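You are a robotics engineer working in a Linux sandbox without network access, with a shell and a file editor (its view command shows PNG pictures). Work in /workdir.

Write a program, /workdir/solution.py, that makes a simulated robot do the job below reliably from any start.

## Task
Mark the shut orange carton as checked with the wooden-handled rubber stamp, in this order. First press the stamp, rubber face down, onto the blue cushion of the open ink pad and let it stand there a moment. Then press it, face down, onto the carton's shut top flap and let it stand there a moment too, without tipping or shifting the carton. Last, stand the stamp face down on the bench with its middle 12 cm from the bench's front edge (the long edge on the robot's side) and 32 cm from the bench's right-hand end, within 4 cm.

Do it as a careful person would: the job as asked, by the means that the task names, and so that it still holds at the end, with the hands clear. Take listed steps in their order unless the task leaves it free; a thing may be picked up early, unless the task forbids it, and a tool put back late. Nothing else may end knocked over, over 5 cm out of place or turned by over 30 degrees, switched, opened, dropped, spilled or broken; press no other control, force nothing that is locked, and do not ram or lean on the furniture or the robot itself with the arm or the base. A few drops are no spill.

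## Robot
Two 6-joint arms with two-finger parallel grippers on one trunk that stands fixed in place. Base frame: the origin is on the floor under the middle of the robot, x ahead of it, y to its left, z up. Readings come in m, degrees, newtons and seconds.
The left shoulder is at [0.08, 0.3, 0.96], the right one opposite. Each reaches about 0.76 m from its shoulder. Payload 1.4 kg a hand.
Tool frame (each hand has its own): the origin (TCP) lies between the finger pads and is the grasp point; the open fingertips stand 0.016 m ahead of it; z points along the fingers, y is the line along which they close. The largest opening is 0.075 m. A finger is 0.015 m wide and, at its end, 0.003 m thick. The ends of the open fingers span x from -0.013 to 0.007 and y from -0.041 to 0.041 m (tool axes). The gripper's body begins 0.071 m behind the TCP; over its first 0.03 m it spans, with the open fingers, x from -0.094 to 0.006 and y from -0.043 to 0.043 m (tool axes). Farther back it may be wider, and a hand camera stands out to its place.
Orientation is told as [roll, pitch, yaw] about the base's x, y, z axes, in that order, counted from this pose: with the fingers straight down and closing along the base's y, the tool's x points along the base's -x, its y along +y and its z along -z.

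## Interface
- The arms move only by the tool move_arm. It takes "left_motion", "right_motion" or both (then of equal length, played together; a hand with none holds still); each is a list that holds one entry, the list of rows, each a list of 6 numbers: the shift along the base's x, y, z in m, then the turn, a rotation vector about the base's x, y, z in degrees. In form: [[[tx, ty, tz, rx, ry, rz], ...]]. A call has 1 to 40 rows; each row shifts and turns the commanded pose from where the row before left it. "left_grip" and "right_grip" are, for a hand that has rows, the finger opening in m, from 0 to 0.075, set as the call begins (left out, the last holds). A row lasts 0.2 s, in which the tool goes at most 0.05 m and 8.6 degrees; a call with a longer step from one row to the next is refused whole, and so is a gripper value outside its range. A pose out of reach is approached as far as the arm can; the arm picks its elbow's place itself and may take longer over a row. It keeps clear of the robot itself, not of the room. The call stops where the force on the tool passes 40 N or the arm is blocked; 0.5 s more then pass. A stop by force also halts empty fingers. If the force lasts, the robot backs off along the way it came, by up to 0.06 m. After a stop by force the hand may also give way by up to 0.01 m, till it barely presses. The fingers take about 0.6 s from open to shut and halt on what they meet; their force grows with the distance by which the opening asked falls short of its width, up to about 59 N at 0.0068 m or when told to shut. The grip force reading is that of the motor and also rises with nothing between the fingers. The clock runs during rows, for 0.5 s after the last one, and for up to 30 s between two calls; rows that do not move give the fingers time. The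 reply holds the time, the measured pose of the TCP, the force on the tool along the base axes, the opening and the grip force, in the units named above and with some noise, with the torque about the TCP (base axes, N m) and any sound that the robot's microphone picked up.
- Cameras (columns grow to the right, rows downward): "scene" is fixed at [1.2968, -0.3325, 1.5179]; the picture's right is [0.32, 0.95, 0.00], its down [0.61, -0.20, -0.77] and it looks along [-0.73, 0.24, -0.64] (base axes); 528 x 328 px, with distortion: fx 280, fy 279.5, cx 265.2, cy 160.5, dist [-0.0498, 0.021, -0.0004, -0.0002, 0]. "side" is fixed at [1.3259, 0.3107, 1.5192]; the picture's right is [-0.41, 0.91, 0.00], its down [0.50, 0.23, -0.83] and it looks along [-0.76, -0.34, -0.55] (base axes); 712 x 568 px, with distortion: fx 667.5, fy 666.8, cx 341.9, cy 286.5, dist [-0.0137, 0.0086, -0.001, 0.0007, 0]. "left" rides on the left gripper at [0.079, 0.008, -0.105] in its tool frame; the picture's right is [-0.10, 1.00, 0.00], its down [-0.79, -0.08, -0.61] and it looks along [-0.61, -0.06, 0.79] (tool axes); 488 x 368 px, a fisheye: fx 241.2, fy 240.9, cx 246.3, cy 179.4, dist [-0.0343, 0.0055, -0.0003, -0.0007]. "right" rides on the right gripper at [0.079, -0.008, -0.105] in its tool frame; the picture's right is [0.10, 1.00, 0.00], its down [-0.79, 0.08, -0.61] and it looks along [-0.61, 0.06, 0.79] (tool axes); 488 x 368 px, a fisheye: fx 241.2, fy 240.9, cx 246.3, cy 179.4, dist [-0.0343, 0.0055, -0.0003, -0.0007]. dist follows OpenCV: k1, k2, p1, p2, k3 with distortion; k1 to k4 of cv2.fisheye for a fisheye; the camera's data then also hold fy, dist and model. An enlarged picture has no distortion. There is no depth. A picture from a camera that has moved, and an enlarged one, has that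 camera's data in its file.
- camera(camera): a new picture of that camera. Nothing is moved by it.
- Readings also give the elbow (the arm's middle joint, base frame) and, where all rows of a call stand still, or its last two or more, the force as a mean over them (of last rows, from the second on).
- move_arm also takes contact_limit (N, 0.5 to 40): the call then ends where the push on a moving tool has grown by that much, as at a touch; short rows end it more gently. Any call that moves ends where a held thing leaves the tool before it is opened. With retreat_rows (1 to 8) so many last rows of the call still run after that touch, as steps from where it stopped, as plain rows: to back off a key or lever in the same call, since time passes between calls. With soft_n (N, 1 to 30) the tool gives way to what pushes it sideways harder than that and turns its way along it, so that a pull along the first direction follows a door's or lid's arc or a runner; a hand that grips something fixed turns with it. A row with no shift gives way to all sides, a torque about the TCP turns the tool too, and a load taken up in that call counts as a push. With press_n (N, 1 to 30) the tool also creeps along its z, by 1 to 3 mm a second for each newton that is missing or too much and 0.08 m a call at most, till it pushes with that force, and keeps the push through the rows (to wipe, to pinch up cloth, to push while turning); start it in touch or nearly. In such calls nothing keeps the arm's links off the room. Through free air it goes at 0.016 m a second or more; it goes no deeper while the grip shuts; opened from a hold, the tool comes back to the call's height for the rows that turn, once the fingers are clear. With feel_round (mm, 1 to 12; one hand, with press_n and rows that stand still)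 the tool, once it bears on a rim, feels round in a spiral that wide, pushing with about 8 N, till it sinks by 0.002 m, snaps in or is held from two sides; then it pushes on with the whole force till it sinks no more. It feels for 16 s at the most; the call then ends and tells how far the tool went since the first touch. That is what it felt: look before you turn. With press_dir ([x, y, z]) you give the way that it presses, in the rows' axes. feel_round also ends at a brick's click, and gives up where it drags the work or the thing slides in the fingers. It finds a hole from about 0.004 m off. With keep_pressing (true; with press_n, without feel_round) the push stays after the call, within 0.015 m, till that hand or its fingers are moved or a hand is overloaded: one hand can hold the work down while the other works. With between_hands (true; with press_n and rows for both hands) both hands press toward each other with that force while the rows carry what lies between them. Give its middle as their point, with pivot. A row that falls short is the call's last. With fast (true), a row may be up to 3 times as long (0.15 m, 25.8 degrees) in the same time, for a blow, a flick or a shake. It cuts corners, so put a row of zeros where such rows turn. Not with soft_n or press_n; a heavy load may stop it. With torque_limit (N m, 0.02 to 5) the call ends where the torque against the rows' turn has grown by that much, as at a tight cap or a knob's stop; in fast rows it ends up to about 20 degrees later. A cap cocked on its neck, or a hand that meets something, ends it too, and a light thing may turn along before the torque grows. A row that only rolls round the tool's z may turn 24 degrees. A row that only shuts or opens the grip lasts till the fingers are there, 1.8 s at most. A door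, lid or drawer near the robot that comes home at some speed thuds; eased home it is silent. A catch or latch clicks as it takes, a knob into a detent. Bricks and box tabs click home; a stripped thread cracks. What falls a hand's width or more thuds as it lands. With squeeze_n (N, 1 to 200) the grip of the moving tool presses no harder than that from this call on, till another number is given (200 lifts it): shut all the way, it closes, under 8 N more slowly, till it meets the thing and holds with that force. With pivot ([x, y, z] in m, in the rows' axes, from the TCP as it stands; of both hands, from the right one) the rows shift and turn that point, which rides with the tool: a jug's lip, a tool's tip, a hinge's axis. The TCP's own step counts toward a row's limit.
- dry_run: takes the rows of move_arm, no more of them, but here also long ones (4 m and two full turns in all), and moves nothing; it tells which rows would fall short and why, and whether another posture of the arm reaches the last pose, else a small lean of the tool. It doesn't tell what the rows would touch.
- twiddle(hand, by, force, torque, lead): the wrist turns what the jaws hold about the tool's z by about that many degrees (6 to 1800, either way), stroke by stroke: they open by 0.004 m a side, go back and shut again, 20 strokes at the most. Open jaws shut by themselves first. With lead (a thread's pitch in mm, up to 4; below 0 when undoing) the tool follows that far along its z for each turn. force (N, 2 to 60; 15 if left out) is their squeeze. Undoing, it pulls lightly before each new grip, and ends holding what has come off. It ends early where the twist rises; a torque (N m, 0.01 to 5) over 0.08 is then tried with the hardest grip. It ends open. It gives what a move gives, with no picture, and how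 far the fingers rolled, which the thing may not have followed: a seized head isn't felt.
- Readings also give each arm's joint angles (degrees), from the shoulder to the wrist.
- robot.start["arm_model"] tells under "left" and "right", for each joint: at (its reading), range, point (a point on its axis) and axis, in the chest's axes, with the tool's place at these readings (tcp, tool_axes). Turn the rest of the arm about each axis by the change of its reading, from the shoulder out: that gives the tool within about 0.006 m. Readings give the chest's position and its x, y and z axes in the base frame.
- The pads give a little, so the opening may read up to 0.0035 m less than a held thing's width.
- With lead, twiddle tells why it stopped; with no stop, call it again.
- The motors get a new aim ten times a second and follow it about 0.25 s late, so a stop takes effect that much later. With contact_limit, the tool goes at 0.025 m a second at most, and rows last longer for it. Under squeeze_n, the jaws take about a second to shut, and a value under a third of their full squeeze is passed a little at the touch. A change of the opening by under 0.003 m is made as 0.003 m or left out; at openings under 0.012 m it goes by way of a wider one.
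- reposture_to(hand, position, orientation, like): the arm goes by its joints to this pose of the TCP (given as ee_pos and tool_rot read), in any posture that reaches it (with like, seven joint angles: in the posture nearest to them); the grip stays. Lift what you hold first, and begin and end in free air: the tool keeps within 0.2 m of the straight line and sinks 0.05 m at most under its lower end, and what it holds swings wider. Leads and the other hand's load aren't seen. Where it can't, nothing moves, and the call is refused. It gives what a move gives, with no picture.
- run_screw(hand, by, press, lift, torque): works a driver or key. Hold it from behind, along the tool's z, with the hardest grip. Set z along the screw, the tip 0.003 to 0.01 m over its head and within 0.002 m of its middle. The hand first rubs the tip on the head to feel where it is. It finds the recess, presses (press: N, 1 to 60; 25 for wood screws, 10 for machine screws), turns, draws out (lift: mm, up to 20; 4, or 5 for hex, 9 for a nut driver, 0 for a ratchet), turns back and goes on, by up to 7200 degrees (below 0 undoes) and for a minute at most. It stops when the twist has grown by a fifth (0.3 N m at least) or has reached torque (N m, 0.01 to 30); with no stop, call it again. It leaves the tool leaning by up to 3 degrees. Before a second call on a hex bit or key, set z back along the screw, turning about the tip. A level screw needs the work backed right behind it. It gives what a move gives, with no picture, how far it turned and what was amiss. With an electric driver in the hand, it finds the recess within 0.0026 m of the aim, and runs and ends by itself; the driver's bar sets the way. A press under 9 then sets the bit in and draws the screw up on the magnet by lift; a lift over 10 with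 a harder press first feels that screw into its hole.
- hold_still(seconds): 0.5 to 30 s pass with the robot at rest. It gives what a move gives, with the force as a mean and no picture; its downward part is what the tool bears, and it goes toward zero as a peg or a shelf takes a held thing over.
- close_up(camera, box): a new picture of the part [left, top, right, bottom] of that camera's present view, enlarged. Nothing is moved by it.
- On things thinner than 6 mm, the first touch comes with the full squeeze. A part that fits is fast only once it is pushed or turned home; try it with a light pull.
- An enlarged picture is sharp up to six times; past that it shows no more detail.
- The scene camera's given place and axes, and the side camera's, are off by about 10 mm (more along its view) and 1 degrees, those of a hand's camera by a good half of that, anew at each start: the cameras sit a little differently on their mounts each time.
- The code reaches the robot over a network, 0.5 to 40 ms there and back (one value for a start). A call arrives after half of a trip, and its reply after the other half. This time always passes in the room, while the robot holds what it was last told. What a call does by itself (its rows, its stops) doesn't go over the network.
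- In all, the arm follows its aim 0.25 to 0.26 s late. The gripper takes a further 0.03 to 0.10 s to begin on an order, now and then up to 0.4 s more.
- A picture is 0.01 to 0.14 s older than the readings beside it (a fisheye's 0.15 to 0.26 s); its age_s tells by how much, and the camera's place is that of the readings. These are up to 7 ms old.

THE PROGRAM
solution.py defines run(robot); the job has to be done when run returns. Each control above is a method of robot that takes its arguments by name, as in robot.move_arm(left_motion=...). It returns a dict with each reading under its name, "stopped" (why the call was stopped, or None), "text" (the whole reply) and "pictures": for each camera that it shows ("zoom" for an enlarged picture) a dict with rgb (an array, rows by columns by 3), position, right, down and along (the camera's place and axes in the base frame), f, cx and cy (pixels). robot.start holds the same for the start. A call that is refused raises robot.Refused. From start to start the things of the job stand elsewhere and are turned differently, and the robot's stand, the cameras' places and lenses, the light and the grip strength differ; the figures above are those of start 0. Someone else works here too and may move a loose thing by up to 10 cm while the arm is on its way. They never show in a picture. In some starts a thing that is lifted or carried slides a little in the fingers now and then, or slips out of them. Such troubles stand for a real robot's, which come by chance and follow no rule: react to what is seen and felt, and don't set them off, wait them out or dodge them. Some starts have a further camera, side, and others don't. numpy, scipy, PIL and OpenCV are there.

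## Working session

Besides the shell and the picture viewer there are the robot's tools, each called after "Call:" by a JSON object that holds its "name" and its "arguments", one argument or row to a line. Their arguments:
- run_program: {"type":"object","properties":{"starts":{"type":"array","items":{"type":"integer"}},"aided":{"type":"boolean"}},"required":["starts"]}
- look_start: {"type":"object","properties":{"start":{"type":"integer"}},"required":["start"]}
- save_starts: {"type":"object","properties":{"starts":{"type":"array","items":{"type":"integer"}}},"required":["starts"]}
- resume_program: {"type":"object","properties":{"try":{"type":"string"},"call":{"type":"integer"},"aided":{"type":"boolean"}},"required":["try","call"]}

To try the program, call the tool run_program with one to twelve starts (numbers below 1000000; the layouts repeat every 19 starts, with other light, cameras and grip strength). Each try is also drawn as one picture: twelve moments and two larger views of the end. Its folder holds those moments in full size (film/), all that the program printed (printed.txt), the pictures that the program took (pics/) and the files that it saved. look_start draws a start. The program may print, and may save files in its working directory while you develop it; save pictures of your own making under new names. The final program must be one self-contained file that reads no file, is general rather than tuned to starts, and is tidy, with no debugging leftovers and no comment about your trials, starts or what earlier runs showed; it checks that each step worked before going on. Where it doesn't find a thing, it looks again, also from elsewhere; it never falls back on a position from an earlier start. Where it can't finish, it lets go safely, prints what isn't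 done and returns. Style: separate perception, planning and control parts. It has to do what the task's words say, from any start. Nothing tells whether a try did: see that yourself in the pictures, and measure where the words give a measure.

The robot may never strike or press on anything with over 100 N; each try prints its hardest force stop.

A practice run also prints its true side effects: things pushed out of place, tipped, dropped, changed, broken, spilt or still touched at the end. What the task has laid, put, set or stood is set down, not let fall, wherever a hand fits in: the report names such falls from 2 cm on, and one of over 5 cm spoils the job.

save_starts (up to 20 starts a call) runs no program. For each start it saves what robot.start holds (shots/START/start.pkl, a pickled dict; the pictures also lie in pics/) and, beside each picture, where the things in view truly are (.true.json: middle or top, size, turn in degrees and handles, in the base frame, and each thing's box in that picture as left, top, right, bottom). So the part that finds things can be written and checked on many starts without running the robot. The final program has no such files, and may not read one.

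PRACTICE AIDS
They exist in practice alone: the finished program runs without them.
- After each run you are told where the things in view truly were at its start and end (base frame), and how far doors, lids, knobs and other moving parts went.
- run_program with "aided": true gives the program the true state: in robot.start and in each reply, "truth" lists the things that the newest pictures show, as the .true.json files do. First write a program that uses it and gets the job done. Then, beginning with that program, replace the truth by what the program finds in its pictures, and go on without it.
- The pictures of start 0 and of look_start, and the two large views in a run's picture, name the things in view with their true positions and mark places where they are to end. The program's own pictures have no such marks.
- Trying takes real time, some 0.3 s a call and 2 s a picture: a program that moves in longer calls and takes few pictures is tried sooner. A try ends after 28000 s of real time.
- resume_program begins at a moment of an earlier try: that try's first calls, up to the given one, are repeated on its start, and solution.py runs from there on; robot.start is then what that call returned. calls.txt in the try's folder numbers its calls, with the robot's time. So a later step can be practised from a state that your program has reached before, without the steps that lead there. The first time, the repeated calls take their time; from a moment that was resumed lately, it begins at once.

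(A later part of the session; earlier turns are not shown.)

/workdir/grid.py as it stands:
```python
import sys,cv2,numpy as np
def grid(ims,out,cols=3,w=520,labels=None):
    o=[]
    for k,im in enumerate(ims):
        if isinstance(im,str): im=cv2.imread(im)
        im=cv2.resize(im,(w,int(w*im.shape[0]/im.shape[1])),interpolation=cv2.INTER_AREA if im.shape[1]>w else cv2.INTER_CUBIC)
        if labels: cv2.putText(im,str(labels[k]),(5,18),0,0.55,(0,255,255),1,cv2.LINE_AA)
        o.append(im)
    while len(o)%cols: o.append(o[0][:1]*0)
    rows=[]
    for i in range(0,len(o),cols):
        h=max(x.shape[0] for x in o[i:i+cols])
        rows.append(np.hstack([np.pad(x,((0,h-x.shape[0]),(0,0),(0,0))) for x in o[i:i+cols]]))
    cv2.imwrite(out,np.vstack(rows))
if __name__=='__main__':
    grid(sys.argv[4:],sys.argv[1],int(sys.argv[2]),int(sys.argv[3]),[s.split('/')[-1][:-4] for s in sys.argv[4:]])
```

```bash
cd /workdir && cat src/b_perception.py
```

```text
# ======================================================================================
# Perception
# ======================================================================================

FINGERTIPS = np.array([[0.006, -0.0388, 0.0138], [0.006, 0.0388, 0.0138]])   # open, in tool axes
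FISHEYE_RIM = 1.03                                   # angle from the optical axis
FIT_SCALES = (40, 20, 10, 5, 3, 2, 1.5, 1.2, 1.2, 1.2)   # pixels, coarse to fine


def camera_pose(data):
    axes = np.array([data["right"], data["down"], data["along"]], float).T
    return Pose(np.array(data["position"], float), Rotation.from_matrix(axes).as_matrix())


class Picture:
    """One picture with its lens and its camera's pose; a hand camera's also has the tool's pose."""

    def __init__(self, data, pose=None, hand=None, tool=None):
        self.rgb = np.asarray(data["rgb"])
        self.size = np.array(self.rgb.shape[1::-1])
        self.focal = np.array([data["f"], data.get("fy", data["f"])])
        self.centre = np.array([data["cx"], data["cy"]])
        self.fisheye = data.get("model") == "fisheye"
        self.dist = np.array(data.get("dist", np.zeros(5)), float)
        self.pose = pose or camera_pose(data)
        self.hand, self.tool = hand, tool
        self.hidden = np.zeros(self.rgb.shape[:2], np.uint8)
        self.colour = self.white_balanced()
        self.hsv = cv2.cvtColor(self.colour, cv2.COLOR_RGB2HSV)
        self.masks = {}

    def white_balanced(self):
        colour = cv2.GaussianBlur(self.rgb.astype(np.float32) / 255, (0, 0), 0.6)
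        _, saturation, value = cv2.split(cv2.cvtColor(colour, cv2.COLOR_RGB2HSV))
        grey = colour[(saturation < 0.2) & (value > 0.1) & (value < 0.9)]
        cast = np.median(grey[:, 0] / grey[:, 2]) if len(grey) > 500 else 1.0
        return colour * np.array([cast ** -0.5, 1, cast ** 0.5], np.float32)

    def bend(self, squared):
        """Radial distortion, by the square of the angle (fisheye) or of the radius."""
        terms = self.dist[::-1] if self.fisheye else self.dist[[4, 1, 0]]
        return np.polyval(np.r_[terms, 1], squared)

    def pixels(self, local):
        """Where points given in the camera's axes show, and whether they do."""
        across = np.maximum(np.linalg.norm(local[..., :2], axis=-1), 1e-9)
        angle = np.arctan2(across, local[..., 2])
        radius = np.minimum(angle, 1.5) if self.fisheye else np.tan(np.minimum(angle, 1.2))
        uv = local[..., :2] * (radius * self.bend(radius ** 2) / across)[..., None] * self.focal + self.centre
        inside = ((uv >= 1) & (uv <= self.size - 2)).all(-1)
        return uv, inside & (angle < (FISHEYE_RIM if self.fisheye else 1.2))

    def project(self, points):
        return self.pixels(self.pose.local(points))

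    def rays(self, uv):
        """Directions, in the camera's axes, through these pixels."""
        flat = (np.asarray(uv, float) - self.centre) / self.focal
        bent = np.maximum(np.linalg.norm(flat, axis=-1, keepdims=True), 1e-9)
        radius = bent
        for _ in range(8):
            radius = bent / self.bend(radius ** 2)
        angle = radius if self.fisheye else np.arctan(radius)
        return np.concatenate([flat / bent * np.sin(angle), np.cos(angle)], -1)

    def sample(self, layer, local):
        """A layer's values at points given in the camera's axes, and whether they are in plain view."""
        uv, seen = self.pixels(local)
        column, row = np.moveaxis(np.clip(np.rint(uv), 0, self.size - 1).astype(int), -1, 0)
        return layer[row, column], seen & (self.hidden[row, column] == 0)

    def silhouette(self, parts, pose, grow=0):
        drawn = np.zeros_like(self.hidden)
        for part in parts:
            local = self.pose.local(pose.place(part))
            local[:, 2] = np.maximum(local[:, 2], 0.01)
            ring = local[cv2.convexHull((local[:, :2] / local[:, 2:]).astype(np.float32), returnPoints=False)[:, 0]]
            ring = np.linspace(ring, np.roll(ring, -1, 0), 6, axis=1).reshape(-1, 3)
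            cv2.fillPoly(drawn, [np.rint(self.pixels(ring)[0]).astype(np.int32)], 1)
        return cv2.dilate(drawn, np.ones((2 * grow + 1,) * 2, np.uint8))

    def hide_stamp(self, pose):
        self.hidden |= self.silhouette(STAMP.parts + [RUBBER], pose, grow=3)

    def hide_spheres(self, centres, radii):
        local = self.pose.local(centres)
        sizes = 1.25 * self.focal[0] * radii / np.linalg.norm(local, axis=1)
        for (u, v), size, depth in zip(self.pixels(local)[0], sizes, local[:, 2]):
            if depth > 0.03:
                cv2.circle(self.hidden, (int(u), int(v)), int(size), 1, -1)

    def mask(self, shape):
        """Pixels in the shape's colour, ending where that colour has faded by half."""
        if shape not in self.masks:
            hue, saturation, _ = cv2.split(self.hsv)
            strength = np.abs(self.colour[..., 0] - self.colour[..., 2])
            rough = ((hue > shape.hues[0]) & (hue < shape.hues[1]) & (saturation > shape.saturation)
                     & (strength > 0.03)).astype(np.uint8)
            near = np.ones((5, 5), np.uint8)
            strong = strength > 0.5 * cv2.dilate(strength * rough, near)
            trimmed = cv2.erode(rough, near) | (rough & strong)
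            self.masks[shape] = cv2.morphologyEx(trimmed, cv2.MORPH_OPEN, np.ones((3, 3), np.uint8))
        return self.masks[shape]

    def patches_at(self, shape, pose, grow):
        """The patches in the shape's colour that lie mostly where the shape would show."""
        count, labels = cv2.connectedComponents(self.mask(shape))
        inside = np.bincount(labels[self.silhouette(shape.parts, pose, grow) > 0], minlength=count)
        chosen = inside > np.maximum(0.3 * np.bincount(labels.ravel()), 8)
        chosen[0] = False
        return chosen[labels]

    def bare_bench(self):
        """Pixels that show the dark mat or the dull green top."""
        hue, saturation, value = cv2.split(cv2.GaussianBlur(self.hsv, (0, 0), 0.8))
        green = (hue > 110) & (hue < 190) & (saturation > 0.12)
        ground = self.sample(value, self.pose.local(bench_grid(0.02, USUAL_BENCH_HEIGHT)))
        usual = np.percentile(ground[0][ground[1]], 35) if ground[1].any() else 0.25
        return (green & (value < 2.1 * usual) & (saturation < 0.6)) | ((saturation < 0.3) & (value < 1.7 * usual))


def bench_grid(step, height):
    x, y = (np.arange(low, high, step) for low, high in WORK_AREA.T)
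    return np.stack(np.broadcast_arrays(x[:, None], y[None, :], height), -1)


def outside_hull(corners, points):
    """Signed distances of points in a plane from the convex hull of the corners."""
    ring = corners[cv2.convexHull(corners.astype(np.float32), returnPoints=False)[:, 0]]
    sides = np.roll(ring, -1, 0) - ring
    normals = sides[:, ::-1] * [1, -1] / (np.linalg.norm(sides, axis=1)[:, None] + 1e-12)
    return (points @ normals.T - (normals * ring).sum(1)).max(1)


class Outline:
    """The edge of a coloured patch, to which a shape can be fitted."""

    def __init__(self, picture, shape, patch):
        self.picture, self.shape, self.patch = picture, shape, patch
        uv = np.vstack([np.argwhere(patch[:, 1:] != patch[:, :-1]) + [0, 0.5],
                        np.argwhere(patch[1:] != patch[:-1]) + [0.5, 0]])[:, ::-1]
        rays = picture.rays(uv)
        ahead = unit(rays.mean(0))
        right = unit(np.cross([0, 1, 0], ahead))
        self.axes = np.array([right, np.cross(ahead, right), ahead])
        points = self.flatten(rays)
        usable = picture.sample(patch, rays)[1]
        if len(shape.parts) == 1:
            usable &= outside_hull(points, points) > -2.5
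        self.points = points[usable][::1 + usable.sum() // 150]

    def flatten(self, local):
        local = local @ self.axes.T
        return self.picture.focal[0] * local[:, :2] / np.maximum(local[:, 2:], 1e-3)

    def misfit(self, pose, camera=None):
        """How far, in pixels, each edge point lies outside the shape at this pose."""
        seen = (camera or self.picture.pose).inverse() @ pose
        return np.min([outside_hull(self.flatten(seen.place(part)), self.points) for part in self.shape.parts], 0)

    def score(self, pose):
        """0 to 1: how well the shape at this pose explains the patch."""
        drawn = (self.picture.silhouette(self.shape.parts, pose) > 0) & (self.picture.hidden == 0)
        if drawn.sum() < 30 or self.patch[drawn].mean() < self.shape.fill:
            return 0.0
        misfit = self.misfit(pose)
        slack = 0.8 + 0.012 * np.sqrt(drawn.sum())
        return max(0.0, np.mean(np.abs(misfit) < slack) - 2 * np.mean(misfit > 2.5 * slack))


def outline_of(picture, shape, patch):
    outline = Outline(picture, shape, patch) if patch.sum() >= 30 else None
    return outline if outline and len(outline.points) >= 20 else None


def robust_fit(misfit, spread, scales=FIT_SCALES):
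    """Parameters, of prior mean 0, that bring the misfit down. Points inside a shape count less."""
    spread = np.asarray(spread, float)
    x = np.zeros(len(spread))
    for scale in scales:
        now = misfit(x)
        slopes = np.array([misfit(x + step) - now for step in 1e-4 * np.eye(len(x))]).T / 1e-4
        weights = 0.5 / max(1, scale / 3) / (1 + (now / np.where(now > 0, 2 * scale, scale)) ** 2)
        normal = slopes.T @ (weights[:, None] * slopes) + np.diag(spread ** -2)
        x -= np.linalg.solve(normal, slopes.T @ (weights * now) + x / spread ** 2)
    return x


def fit_pose(outline, guess, shift, lean, yaw, scales=FIT_SCALES):
    """The pose near a guess that fits an outline; shift, lean and yaw are the guess's uncertainties."""
    middle = guess.place(outline.shape.middle)

    def varied(x):
        return guess.turned(x[:3], middle).shifted(x[3:])

    spread = np.r_[lean, lean, yaw, np.broadcast_to(shift, 3)]
    return varied(robust_fit(lambda x: outline.misfit(varied(x)), spread, scales))


def track(picture, shape, guess, shift, lean, yaw):
    """The shape's pose near where it is expected, or None if the picture doesn't bear that out."""
    distance = np.linalg.norm(guess.place(shape.middle) - picture.pose.pos)
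    grow = int(np.clip(picture.focal[0] * np.max(shift) / distance, 4, 30))
    best, best_score = None, 0.55
    for scales in (FIT_SCALES[3:], FIT_SCALES):
        outline = outline_of(picture, shape, picture.patches_at(shape, guess, grow))
        if outline is None:
            return None
        pose = fit_pose(outline, guess, shift, lean, yaw, scales)
        outline = outline_of(picture, shape, picture.patches_at(shape, pose, 3))
        if outline is not None:
            pose = fit_pose(outline, pose, shift, lean / 2, yaw, FIT_SCALES[5:])
            score = outline.score(pose)
            if score > best_score:
                best, best_score = pose, score
    return best


@dataclass
class Sighting:
    outline: Outline
    pose: Pose
    rest: Pose
    score: float

    @property
    def middle(self):
        return self.pose.place(self.outline.shape.middle)


def detect(picture, shape, height):
    """All that looks like the shape at rest on a bench of this height, anywhere in the picture."""
    joined = cv2.morphologyEx(picture.mask(shape), cv2.MORPH_CLOSE, np.ones((5, 5), np.uint8))
    count, labels, stats, centres = cv2.connectedComponentsWithStats(joined)
    sightings = []
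    for label in 1 + np.argsort(-stats[1:count, cv2.CC_STAT_AREA])[:8]:
        ray = picture.pose.rot @ picture.rays(centres[label])
        outline = outline_of(picture, shape, (labels == label) & (picture.mask(shape) > 0))
        if outline is None or ray[2] > -0.15:
            continue
        for rest in shape.rests:
            middle = picture.pose.pos + ray * (height + rest.place(shape.middle)[2] - picture.pose.pos[2]) / ray[2]
            extent = np.linalg.norm(np.ptp(outline.points, axis=0)) * np.linalg.norm(middle - picture.pose.pos)
            extent /= picture.focal[0] * np.linalg.norm(np.ptp(np.vstack(shape.parts), axis=0))
            if 0.25 < extent < 1.5 and ((middle[:2] > WORK_AREA[0]) & (middle[:2] < WORK_AREA[1])).all():
                sightings += sight(outline, rest, middle)
    return sightings


def sight(outline, rest, middle):
    """The best fit of an outline's shape, resting so and turned any way, near this point."""
    shape, tried = outline.shape, []
    spread = ((0.08, 0.08, 0.015), 2.5 * DEG, 1.0)
    for yaw in np.arange(0, 180 if rest.lean < 0.1 else 360, 45) * DEG:
        rot = spin("z", yaw) @ rest.rot
        pose = fit_pose(outline, Pose(middle - rot @ shape.middle, rot), *spread, FIT_SCALES[2:7])
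        tried.append((np.minimum(np.abs(outline.misfit(pose)), 4).mean(), pose))
    pose = min(tried, key=lambda entry: entry[0])[1]
    whole = outline_of(outline.picture, shape, outline.picture.patches_at(shape, pose, 4))
    if whole is None:
        return []
    pose = fit_pose(whole, pose, *spread, FIT_SCALES[4:])
    score = whole.score(pose)
    plausible = abs(pose.place(shape.middle)[2] - middle[2]) < 0.07 and pose.rot[2] @ rest.rot[2] > np.cos(25 * DEG)
    return [Sighting(whole, pose, rest, score)] if score > 0.5 and plausible else []


def agreeing(sightings):
    """The largest set of sightings, one a picture, that put the thing in one place; the best first."""
    def weight(sighting):
        return sighting.score ** 3 * min(1.0, np.sqrt(sighting.outline.patch.sum() / 400))

    def same(one, other):
        return one.rest is other.rest and np.linalg.norm(one.middle - other.middle) < 0.08

    groups = []
    for seed in sightings:
        members = sorted((other for other in sightings if same(seed, other)), key=weight)
        groups.append(sorted({id(s.outline.picture): s for s in members}.values(), key=weight, reverse=True))
    return max(groups, key=lambda group: sum(map(weight, group)), default=[])


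def adjust(pictures, groups, height, skew_spread):
    """Fit the things, the bench's height and the cameras' errors to all sightings at once.

    The pictures' poses are corrected in place. Returns the things' poses, the bench's height and,
    for each hand, the turn (in tool axes) by which it truly stands off the pose that was assumed.
    """
    starts = {}
    for shape, group in groups.items():
        best = group[0]
        left_over = best.pose.rot @ best.rest.rot.T
        rot = spin("z", np.arctan2(left_over[1, 0], left_over[0, 0])) @ best.rest.rot
        middle = np.r_[np.median([s.middle[:2] for s in group], 0), height + best.rest.place(shape.middle)[2]]
        starts[shape] = Pose(middle - rot @ shape.middle, rot)
    spread = [0.03] + [skew_spread] * 6 + [0.1, 0.1, 0.5] * len(groups)
    for picture in pictures:
        spread += [0.5 * DEG] * 3 + [0.004] * 3 if picture.hand else [1.0 * DEG] * 3 + [0.01] * 3

    def unpack(x):
        skews = dict(zip(HANDS, x[1:7].reshape(2, 3)))
        things = {shape: pose.turned(yaw * UP, pose.place(shape.middle)).shifted([dx, dy, x[0]])
                  for (shape, pose), (dx, dy, yaw) in zip(starts.items(), x[7:7 + 3 * len(starts)].reshape(-1, 3))}
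        cameras = {}
        for picture, error in zip(pictures, x[7 + 3 * len(starts):].reshape(-1, 6)):
            skew = picture.tool.rot @ skews[picture.hand] if picture.hand else 0
            pivot = (picture.tool or picture.pose).pos
            cameras[picture] = picture.pose.turned(error[:3] + skew, pivot).shifted(error[3:])
        return things, skews, cameras

    def misfit(x):
        things, _, cameras = unpack(x)
        return np.concatenate([s.outline.misfit(things[shape], cameras[s.outline.picture])
                               for shape, group in groups.items() for s in group])

    x = robust_fit(misfit, spread)
    things, skews, cameras = unpack(x)
    for picture, pose in cameras.items():
        picture.pose = pose
    return things, height + x[0], skews


def find_corner(pictures, height, inside):
    """The bench's front right corner (x runs back, y runs left), or None; inside is a point on the bench."""
    step = 0.003
    grid = bench_grid(step, height)
    edges = np.zeros((2,) + grid.shape[:2])
    for picture in pictures:
        local = picture.pose.local(grid)
        light, seen = picture.sample(np.log(picture.colour[..., 1] + 0.02), local)
        bare = picture.sample(picture.bare_bench(), local)[0] & seen
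        for axis in (0, 1):
            rise = np.roll(light, 1, axis) - np.roll(light, -1, axis)
            valid = np.roll(bare, -3, axis) & np.roll(bare, -8, axis) & np.roll(seen, 2, axis)
            edges[axis] += np.clip(rise, -0.4, 0.4) * valid
    edges = ndimage.gaussian_filter(edges, (0, 1, 1))
    outward = np.arange(-0.45, -0.02, step)
    along = (np.arange(-0.05, 0.4, 0.01), np.arange(-0.1, 0.15, 0.005))
    best, best_strength = None, 0.0
    for yaw in np.arange(-20, 20.1, 0.5) * DEG:
        frame = level_pose([inside[0], inside[1], height], yaw)
        found, strengths = [], []
        for axis in (0, 1):
            lines = outward[:, None, None] * frame.rot[:2, axis] + along[axis][:, None] * frame.rot[:2, 1 - axis]
            cells = np.moveaxis((frame.pos[:2] + lines - WORK_AREA[0]) / step, -1, 0)
            profile = ndimage.map_coordinates(edges[axis], cells, order=1).mean(1)
            found.append(outward[profile.argmax()])
            strengths.append(profile.max())
        if min(strengths) > 0.15 and sum(strengths) > best_strength:
            best, best_strength = Pose(frame.place(found + [0]), frame.rot), sum(strengths)
    return best


class Clutter:
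    """Room above the bench that no picture shows to be empty, as a field of distances."""
    STEP = 0.01
    TALLEST = 0.14

    def __init__(self, pictures, height):
        self.origin = np.r_[WORK_AREA[0], height]
        levels = np.arange(0, 2 * self.TALLEST, self.STEP)
        voxels = bench_grid(self.STEP, height)[:, :, None] + levels[:, None] * UP
        taken = np.broadcast_to(levels <= self.TALLEST, voxels.shape[:3]).copy()
        for picture in pictures:
            low = picture.bare_bench() | (picture.mask(CUSHION) > 0) | (picture.mask(STAMP) > 0)
            low = cv2.morphologyEx(low.astype(np.uint8), cv2.MORPH_CLOSE, np.ones((3, 3), np.uint8))
            clear, seen = picture.sample(cv2.erode(low, np.ones((3, 3), np.uint8)), picture.pose.local(voxels))
            taken &= ~(seen & (clear > 0))
        standing = np.logical_and.accumulate(taken[:, :, 1:], axis=2)
        standing = ndimage.binary_opening(np.dstack([standing[:, :, :1], standing]), np.ones((2, 1, 1)))
        self.field = ndimage.distance_transform_edt(~standing) * self.STEP

    def distance(self, points):
        cells = np.moveaxis((points - self.origin) / self.STEP, -1, 0)
        return ndimage.map_coordinates(self.field, cells, order=1, mode="nearest")


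def find_mount(picture, given):
    """A hand camera's true pose on its tool, from the open fingertips against something bright, or None."""
    grey = cv2.GaussianBlur(picture.rgb.astype(np.float32).mean(2), (0, 0), 1)
    dark = (grey < (np.median(grey) + np.percentile(grey, 3)) / 2).astype(np.uint8)
    count, labels, stats, centres = cv2.connectedComponentsWithStats(dark)
    fingers = [i for i in range(1, count) if stats[i, cv2.CC_STAT_AREA] > 0.01 * dark.size
               and 0 < stats[i, cv2.CC_STAT_TOP] and (labels[-1] == i).any()]
    if len(fingers) != 2:
        return None
    tips = []
    for label in sorted(fingers, key=lambda i: centres[i, 0]):
        rows, columns = np.nonzero(labels == label)
        tips.append([columns[rows <= rows.min() + 4].mean(), rows.min()])
    across = [np.eye(3) - np.outer(ray, ray) for ray in picture.rays(tips) @ given.rot.T]
    place = np.linalg.solve(sum(across), sum(a @ tip for a, tip in zip(across, FINGERTIPS)))
    miss = max(np.linalg.norm(a @ (tip - place)) for a, tip in zip(across, FINGERTIPS))
    return Pose(place, given.rot) if miss < 0.0015 and np.linalg.norm(place - given.pos) < 0.035 else None
```

```bash
cd /workdir && cat lib0.py dev.py tsurvey.py; cat solution.py
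```

```text
import numpy as np, cv2, pickle, json, glob
from scipy.spatial.transform import Rotation as Rot
R0=np.diag([-1.,1,-1])
def rotv(v): return Rot.from_rotvec(v).as_matrix()
def read_pose(r,h): return np.array(r[h+'_ee_pos']), Rot.from_euler('xyz',r[h+'_tool_rot'],degrees=True).as_matrix()@R0
def tool_rot(az,tilt,roll=0):
    return Rot.from_euler('z',az,degrees=True).as_matrix()@Rot.from_euler('y',-tilt,degrees=True).as_matrix()@R0@Rot.from_euler('z',roll,degrees=True).as_matrix()
class Arm:
    def __init__(s,start,h):
        m=start['arm_model'][h]; k=[0,1,3,4,5,6]; c=np.array(start['chest position'])
        s.at=np.radians(np.array(m['at'])[k]); s.lim=np.radians(np.array(m['range'])[k])
        s.pt=np.array(m['point'])[k]+c; s.ax=np.array(m['axis'])[k]; s.ax/=np.linalg.norm(s.ax,axis=1)[:,None]
        s.tcp=np.array(m['tcp'])+c; u,_,v=np.linalg.svd(np.array(m['tool_axes']).T); s.R=u@v
    def fk(s,q):
        R=np.eye(3); t=np.zeros(3); P=[];A=[]
        for i in range(6):
            p=R@s.pt[i]+t; a=R@s.ax[i]; P.append(p);A.append(a)
            D=cv2.Rodrigues(a*(q[i]-s.at[i]))[0]; R=D@R; t=D@(t-p)+p
        return R@s.tcp+t,R@s.R,np.array(P),np.array(A)
    def ik(s,p,R,q=None):
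        q=s.at.copy() if q is None else q.copy()
        for it in range(60):
            t,Q,P,A=s.fk(q); e=np.r_[p-t,0.2*cv2.Rodrigues(R@Q.T)[0].ravel()]
            if np.abs(e).max()<1e-4: return q,0
            J=np.vstack([np.cross(A,t-P).T,0.2*A.T]); d=J.T@np.linalg.solve(J@J.T+1e-4*np.eye(6),e)
            q=np.clip(q+d*min(1,0.4/np.abs(d).max()),s.lim[:,0],s.lim[:,1])
        return q,np.linalg.norm(e)
def truth(s):
    T={}
    for f in glob.glob(f'/workdir/shots/{s}/pics/*.true.json'):
        for t in json.load(open(f))['things']: T[(t['name'],'top' in t)]=t
    return T
def project(c,P):
    P=np.atleast_2d(P); M=np.array([c['right'],c['down'],c['along']]); X=(P-c['position'])@M.T
    return proj_cam(c,X)
def proj_cam(c,X):
    f=c['f']; fy=c.get('fy',f); m=c.get('model')
    if m=='fisheye':
        r=np.hypot(X[:,0],X[:,1]); th=np.arctan2(r,X[:,2]); k=c['dist']
        d=th*(1+k[0]*th**2+k[1]*th**4+k[2]*th**6+k[3]*th**8)/np.maximum(r,1e-9); x=X[:,0]*d;y=X[:,1]*d
    else:
        x=X[:,0]/X[:,2];y=X[:,1]/X[:,2]
        if m=='radial':
            k1,k2,p1,p2,k3=c['dist']; r2=x*x+y*y; g=1+k1*r2+k2*r2**2+k3*r2**3
            x,y=x*g+2*p1*x*y+p2*(r2+2*x*x),y*g+p1*(r2+2*y*y)+2*p2*x*y
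    return np.c_[f*x+c['cx'],fy*y+c['cy']]
import sys; sys.path.insert(0,'/workdir')
from lib0 import *
class Bot:
    def __init__(s,robot):
        s.r=robot; s.last=robot.start; s.log=[]
    def pose(s,h): return read_pose(s.last,h)
    def move(s,h,dp,dr=(0,0,0),n=None,still=1,**kw):
        dp=np.array(dp,float); dr=np.array(dr,float)
        n=n or max(1,int(np.ceil(max(np.linalg.norm(dp)/0.03,np.linalg.norm(dr)/6))))
        rows=[list(np.r_[dp,dr]/n)]*n+[[0]*6]*still
        s.last=s.r.move_arm(**{h+'_motion':[rows]},**kw); 
        if s.last['stopped']: print('STOP',s.last['stopped'])
        return s.last
    def goto(s,h,p,R,**kw):
        p0,Q=s.pose(h); s.move(h,np.array(p)-p0,np.degrees(Rot.from_matrix(R@Q.T).as_rotvec()),**kw)
        p1,Q=s.pose(h); print('goto',h,np.round(p,3),'err',np.round(1000*(p1-p),1),np.degrees(Rot.from_matrix(Q@R.T).as_rotvec()).round(1),'F',s.last[h+'_force'],s.last[h+'_joint angles'])
    def shot(s,cam,tag,box=None):
        r=s.r.camera(camera=cam) if box is None else s.r.close_up(camera=cam,box=[int(b) for b in box])
        c=list(r['pictures'].values())[0]; s.log.append(dict(tag=tag,cam=cam,pic=c,state={k:v for k,v in s.last.items() if k not in('pictures','truth')},truth=r.get('truth'))); return c
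    def save(s): pickle.dump(s.log,open('log.pkl','wb'))
import main as m, pickle, numpy as np, cv2, time, sys
from lib0 import read_pose, truth
from grid import grid
np.set_printoptions(precision=1,suppress=True,linewidth=160)
ims=[]
for s in (1,2,4,5,6,11):
    L=pickle.load(open(f'runs/005_start{s}/log.pkl','rb')); mounts={}; pics=[]; T=L[0]['T']; t0=time.time()
    for e in L:
        if e['tag']=='tipsz':
            tool=m.Pose(*read_pose(e['state'],e['cam'])); P=m.Picture(e['pic']); mounts[e['cam']]=m.find_mount(P,tool.inverse()@P.pose)
    for e in L:
        if e['tag'] in('corner1','survey','survey0','survey1'):
            if e['cam']=='scene': pics.append(m.Picture(e['pic'])); continue
            tool=m.Pose(*read_pose(e['state'],e['cam'])); pics.append(m.Picture(e['pic'],tool@mounts[e['cam']],e['cam'],tool))
    G={sh:m.agreeing([x for p in pics for x in m.detect(p,sh,.76)]) for sh in m.SHAPES}; t1=time.time()
    th,h,sk=m.adjust(pics,G,.76,3*m.DEG); t2=time.time()
    c=m.find_corner(pics,h,th[m.CARTON].pos); cl=m.Clutter(pics,h)
    print(s,'h',round(h,4),{k:v/m.DEG for k,v in sk.items()},'t',np.array([t1-t0,t2-t1,time.time()-t2]))
    for sh,key in zip(m.SHAPES,[('rubber stamp',False),('ink pad',True),('fan carton',False)]):
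        t=T[key]; print('    ',sh.name,1000*(th[sh].pos[:2]-t.get('centre',t.get('top'))[:2]),round((th[sh].yaw/m.DEG-t['yaw']+90)%180-90,1),[(pics.index(x.outline.picture),round(float(x.score),2)) for x in G[sh]])
    b=np.array(T['packing bench',True]['top']); print('     corner',1000*(c.pos-b+[.35,.32,0]),round(c.yaw/m.DEG,1))
    hm=(cl.field==0).sum(2); ims.append(cv2.resize(cv2.applyColorMap((hm[::-1,::-1]*16).astype(np.uint8),cv2.COLORMAP_JET),None,fx=4,fy=4,interpolation=0))
grid(ims,'v/a.png',3,480)
import sys,io,contextlib; sys.path.insert(0,'/workdir')
from dev import *
def run(robot):
    b=Bot(robot); rng=np.random.default_rng(0); log=[]; h='left'
    C=[np.array(robot.start['left_ee_pos']),b.pose(h)[1]]
    def rec(tag):
        r=robot.hold_still(seconds=1.0)
        log.append(dict(tag=tag,p=C[0].copy(),R=C[1].copy(),s={k:v for k,v in b.last.items() if k not in('pictures','truth')},h={k:v for k,v in r.items() if k not in('pictures','truth')}))
    def cmd(p,R,tag,**k):
        b.move(h,np.array(p)-C[0],np.degrees(Rot.from_matrix(R@C[1].T).as_rotvec()),**k); C[0]=np.array(p,float);C[1]=R; rec(tag)
    for i in range(10):
        cmd(np.array([.48,.25,.97])+rng.uniform(-.03,.03,3),tool_rot(rng.uniform(-15,0),rng.uniform(35,50),rng.uniform(-6,6)),'init')
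    b.last=robot.reposture_to(hand=h,position=[.5,.25,.97],orientation=[0,-45,-8]); print(b.last['text'][:420]); C[0]=np.array([.5,.25,.97]);C[1]=tool_rot(-8,45); rec('rep')
    for i in range(12):
        cmd(np.array([.48,.25,.97])+rng.uniform(-.03,.03,3),tool_rot(rng.uniform(-15,0),rng.uniform(35,50),rng.uniform(-6,6)),'free')
    for i in range(10):
        cmd(np.array([.68,.2,.93])+rng.uniform(-.02,.02,3),tool_rot(rng.uniform(-12,-6),rng.uniform(60,66),rng.uniform(-6,6)),'far')
    cmd([.47,.33,.92],tool_rot(4,30),'free',left_grip=0.0)
    for z in (.82,.80,.79,.78,.77,.76,.75,.74,.73,.75,.77,.80,.9): cmd([.47,.33,z],tool_rot(4,30),'press')
    pickle.dump((log,{k:v for k,v in robot.start.items() if k!='pictures'}),open('log.pkl','wb'))
```

View /workdir/v/a.png

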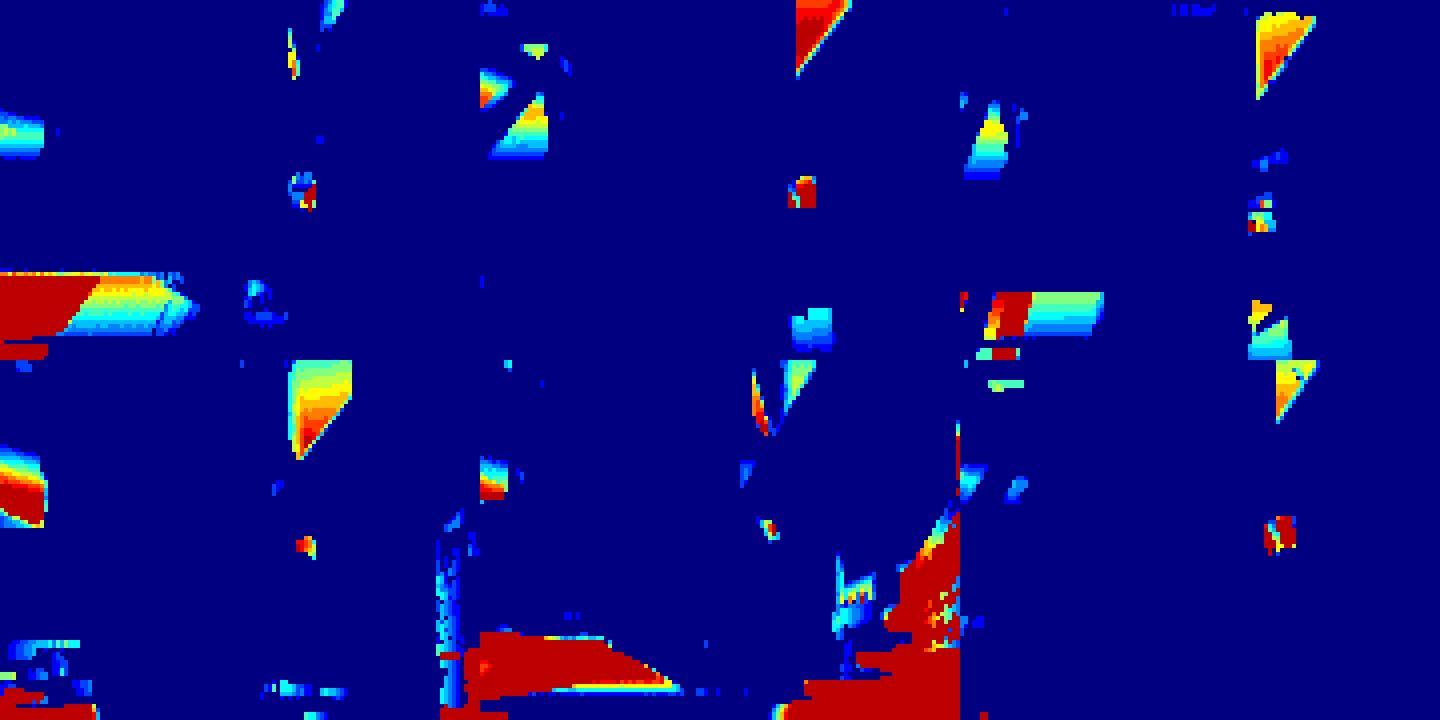

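```bash
cd /workdir && ls runs runs/005_start2 runs/005_start2/pics; python -c "
import pickle,numpy as np
s=pickle.load(open('shots/0/start.pkl','rb'))
print(s.keys()); 
for k,v in s['arm_model']['left'].items(): print(k,v)
print(s['text'])
for k,v in s['pictures'].items(): print(k,{a:b for a,b in v.items() if a!='rgb'})
"; cat shots/0/pics/*side.true.json | head -c 3000; nproc
```

```text
runs:
002_start0
003_start0
004_start0
005_start1
005_start11
005_start2
005_start4
005_start5
005_start6
007_start11
007_start14
007_start8

runs/005_start2:
calls.txt
film
film.png
log.pkl
pics
printed.txt
solution.py

runs/005_start2/pics:
000_left.json
000_left.png
000_right.json
000_right.png
000_scene.json
000_scene.png
000_side.json
000_side.png
001_scene.json
001_scene.png
002_left.json
002_left.png
003_right.json
003_right.png
005_right.json
005_right.png
007_right.json
007_right.png
009_right.json
009_right.png
012_right.json
012_right.png
013_zoom.json
013_zoom.png
016_left.json
016_left.png
019_left.json
019_left.png
020_scene.json
020_scene.png
022_left.json
022_left.png
023_zoom.json
023_zoom.png
028_left.json
028_left.png
030_left.json
030_left.png
035_left.json
035_left.png
037_left.json
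037_left.png
042_left.json
042_left.png
045_left.json
045_left.png
dict_keys(['stopped', 'text', 'time_s', 'left_ee_pos', 'left_tool_rot', 'left_force', 'left_moment', 'left_gripper_width', 'left_gripper_force', 'left_joint angles', 'left_elbow', 'right_ee_pos', 'right_tool_rot', 'right_force', 'right_moment', 'right_gripper_width', 'right_gripper_force', 'right_joint angles', 'right_elbow', 'chest position', 'chest axes', 'pictures', 'arm_model'])
at [0.3, 26.68, 0.0, 93.02, 60.38, 90.44, -0.28]
range [[-148.0, 173.0], [-88.0, 118.0], [0.0, 0.0], [2.0, 175.0], [-88.0, 88.0], [2.0, 178.0], [-118.0, 118.0]]
point [[0.06, 0.3, -0.0409], [0.08, 0.2999, 0.0], [0.08, 0.2999, 0.0], [0.1985, 0.2993, 0.2359], [0.4411, 0.298, 0.1666], [0.4805, 0.2978, 0.0925], [0.4409, 0.2983, 0.0573]]
axis [[0.0, 0.0, -1.0], [0.0052, 1.0, 0.0], [0.0, 0.0, 0.0], [0.0052, 1.0, 0.0], [0.0052, 1.0, 0.0], [1.0, -0.0052, -0.0015], [0.0015, -0.0076, 1.0]]
slides [False, False, False, False, False, False, False]
tcp [0.3967, 0.2997, -0.0736]
tool_axes [[-1.0, 0.01, 0.0016], [0.01, 0.9999, 0.0076], [-0.0015, 0.0076, -1.0]]
time_s: 0.0
left_ee_pos: [0.3968, 0.2996, 0.8863]
left_tool_rot: [0.4, 0.1, -0.6]
left_force: [-1.1, 0.2, -0.1]
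left_moment: [0.01, -0.01, 0.02]
left_gripper_width: 0.075
left_gripper_force: 0.1
left_joint angles: [0.3, 26.7, 0.0, 93.0, 60.4, 90.4, -0.3]
left_elbow: [0.1989, 0.2989, 1.196]
right_ee_pos: [0.3982, -0.2996, 0.8855]
right_tool_rot: [-0.3, -0.4, 0.6]
right_force: [-0.2, -0.3, -0.1]
right_moment: [-0.01, -0.01, 0.04]
right_gripper_width: 0.075
right_gripper_force: 0.0
right_joint angles: [0.3, 26.6, 0.0, 93.2, 59.8, 90.3, -0.3]
right_elbow: [0.1981, -0.299, 1.1959]
chest position: [0.0, 0.0001, 0.9601]
chest axes: [[1.0, 0.0, 0.0], [0.0, 1.0, 0.0], [0.0, 0.0, 1.0]]
scene {'position': array([ 1.2968, -0.3325,  1.5179]), 'right': array([0.315 , 0.9491, 0.    ]), 'down': array([ 0.6109, -0.2028, -0.7653]), 'along': array([-0.7263,  0.2411, -0.6437]), 'f': 280.0, 'cx': 265.2, 'cy': 160.5, 'fy': 279.5, 'dist': array([-0.0498,  0.021 , -0.0004, -0.0002,  0.    ]), 'model': 'radial', 'age_s': 0.044}
right {'position': array([ 0.3185, -0.3073,  0.9896]), 'right': array([-0.1087,  0.994 , -0.0051]), 'down': array([0.7822, 0.0887, 0.6167]), 'along': array([ 0.6135,  0.0631, -0.7872]), 'f': 241.2, 'cx': 246.3, 'cy': 179.4, 'fy': 240.9, 'dist': array([-0.0343,  0.0055, -0.0003, -0.0007]), 'model': 'fisheye', 'age_s': 0.165}
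left {'position': array([0.3175, 0.3089, 0.9904]), 'right': array([0.1063, 0.9943, 0.0083]), 'down': array([ 0.7871, -0.0892,  0.6104]), 'along': array([ 0.6077, -0.0583, -0.7921]), 'f': 241.2, 'cx': 246.3, 'cy': 179.4, 'fy': 240.9, 'dist': array([-0.0343,  0.0055, -0.0003, -0.0007]), 'model': 'fisheye', 'age_s': 0.247}
side {'position': array([1.3259, 0.3107, 1.5192]), 'right': array([-0.4113,  0.9115,  0.    ]), 'down': array([ 0.5032,  0.2271, -0.8338]), 'along': array([-0.76  , -0.343 , -0.5521]), 'f': 667.5, 'cx': 341.9, 'cy': 286.5, 'fy': 666.8, 'dist': array([-0.0137,  0.0086, -0.001 ,  0.0007,  0.    ]), 'model': 'radial', 'age_s': 0.044}
{"time_s": 0.0, "things": [{"name": "rubber stamp", "centre": [0.396, 0.196, 0.799], "size": [0.062, 0.032, 0.078], "yaw": 32.0, "tilt": 0, "foot_top_z": [0.76, 0.838], "handles": [[0.396, 0.196, 0.821]], "box": [490, 326, 518, 374]}, {"name": "ink pad", "top": [0.606, 0.03, 0.774], "size": [0.096, 0.058], "yaw": -74.0}, {"name": "carton flap", "centre": [0.447, -0.11, 0.95], "moves": "turns", "axis": [0.0, 1.0, 0.0], "pivot": [0.482, -0.11, 0.95], "now": -0.0, "shut_open": [0.0, 150.0], "box": [305, 233, 357, 259]}, {"name": "packing bench", "top": [0.61, 0.05, 0.76], "size": [0.6, 0.66], "yaw": -90.0}, {"name": "fan carton", "centre": [0.45, -0.11, 0.855], "size": [0.068, 0.064, 0.19], "yaw": -90.0, "tilt": 0, "foot_top_z": [0.76, 0.95], "box": [305, 242, 357, 349]}, {"name": "trim strip", "centre": [0.615, 0.29, 0.801], "size": [0.085, 0.014, 0.002], "yaw": 0.0, "tilt": 3, "foot_top_z": [0.798, 0.805], "box": [526, 430, 547, 470]}, {"name": "finished hand fan", "centre": [0.626, 0.29, 0.783], "size": [0.113, 0.024, 0.04], "yaw": 0.0, "tilt": 3, "foot_top_z": [0.76, 0.806], "box": [517, 429, 549, 491]}, {"name": "trim strip",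 "centre": [0.615, 0.465, 0.801], "size": [0.085, 0.014, 0.002], "yaw": 0.0, "tilt": 3, "foot_top_z": [0.798, 0.805], "box": [664, 485, 676, 515]}, {"name": "finished hand fan", "centre": [0.626, 0.465, 0.783], "size": [0.113, 0.024, 0.04], "yaw": 0.0, "tilt": 3, "foot_top_z": [0.76, 0.806], "box": [657, 477, 679, 537]}, {"name": "batch card", "centre": [0.62, -0.12, 0.76], "size": [0.127, 0.076, 0.0], "yaw": -90.0, "tilt": 0, "foot_top_z": [0.76, 0.76], "box": [256, 366, 327, 416]}, {"name": "fan head", "centre": [0.714, 0.29, 0.788], "handles": [[0.715, 0.29, 0.788]], "moves": "turns", "axis": [0.06, 0.0, -1.0], "pivot": [0.674, 0.29, 0.786], "now": 0.0, "shut_open": [0.0, 80.0], "box": [492, 482, 548, 538]}, {"name": "ink pad", "centre": [0.641, 0.04, 0.768], "size": [0.11, 0.144, 0.016], "yaw": -74.0, "tilt": 0, "foot_top_z": [0.76, 0.776], "box": [323, 386, 405, 467]}, {"name": "fan head", "centre": [0.714, 0.465, 0.788], "handles": [[0.715, 0.465, 0.788]], "moves": "turns", "axis": [0.06, 0.0, -1.0], "pivot": [0.674, 0.465, 0.786], "now": 0.0, "shut_open": [0.0, 80.0], "box": [638, 528, 696, 585]}, {"name": "battery cell", "centre": [0.755, 0.395, 0.792], "size": [0.018, 0.018, 0.065], "yaw": -90.0, "tilt": 0, "foot_top_z": [0.76, 0.825]}, {"name": "battery cell", "centre": [0.782, 0.388, 0.792], "size": [0.018, 0.018, 0.065], "yaw": -90.0, "tilt": 0, "foot_top_z": [0.76, 0.825]}, {"name": "handle shell", "centre": [0.765, 0.475, 0.766], "size": [0.119, 0.04, 0.012], "yaw": -86.0, "tilt": 0, "foot_top_z": [0.76, 0.772], "box": [633, 580, 650, 585]}]}2
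```

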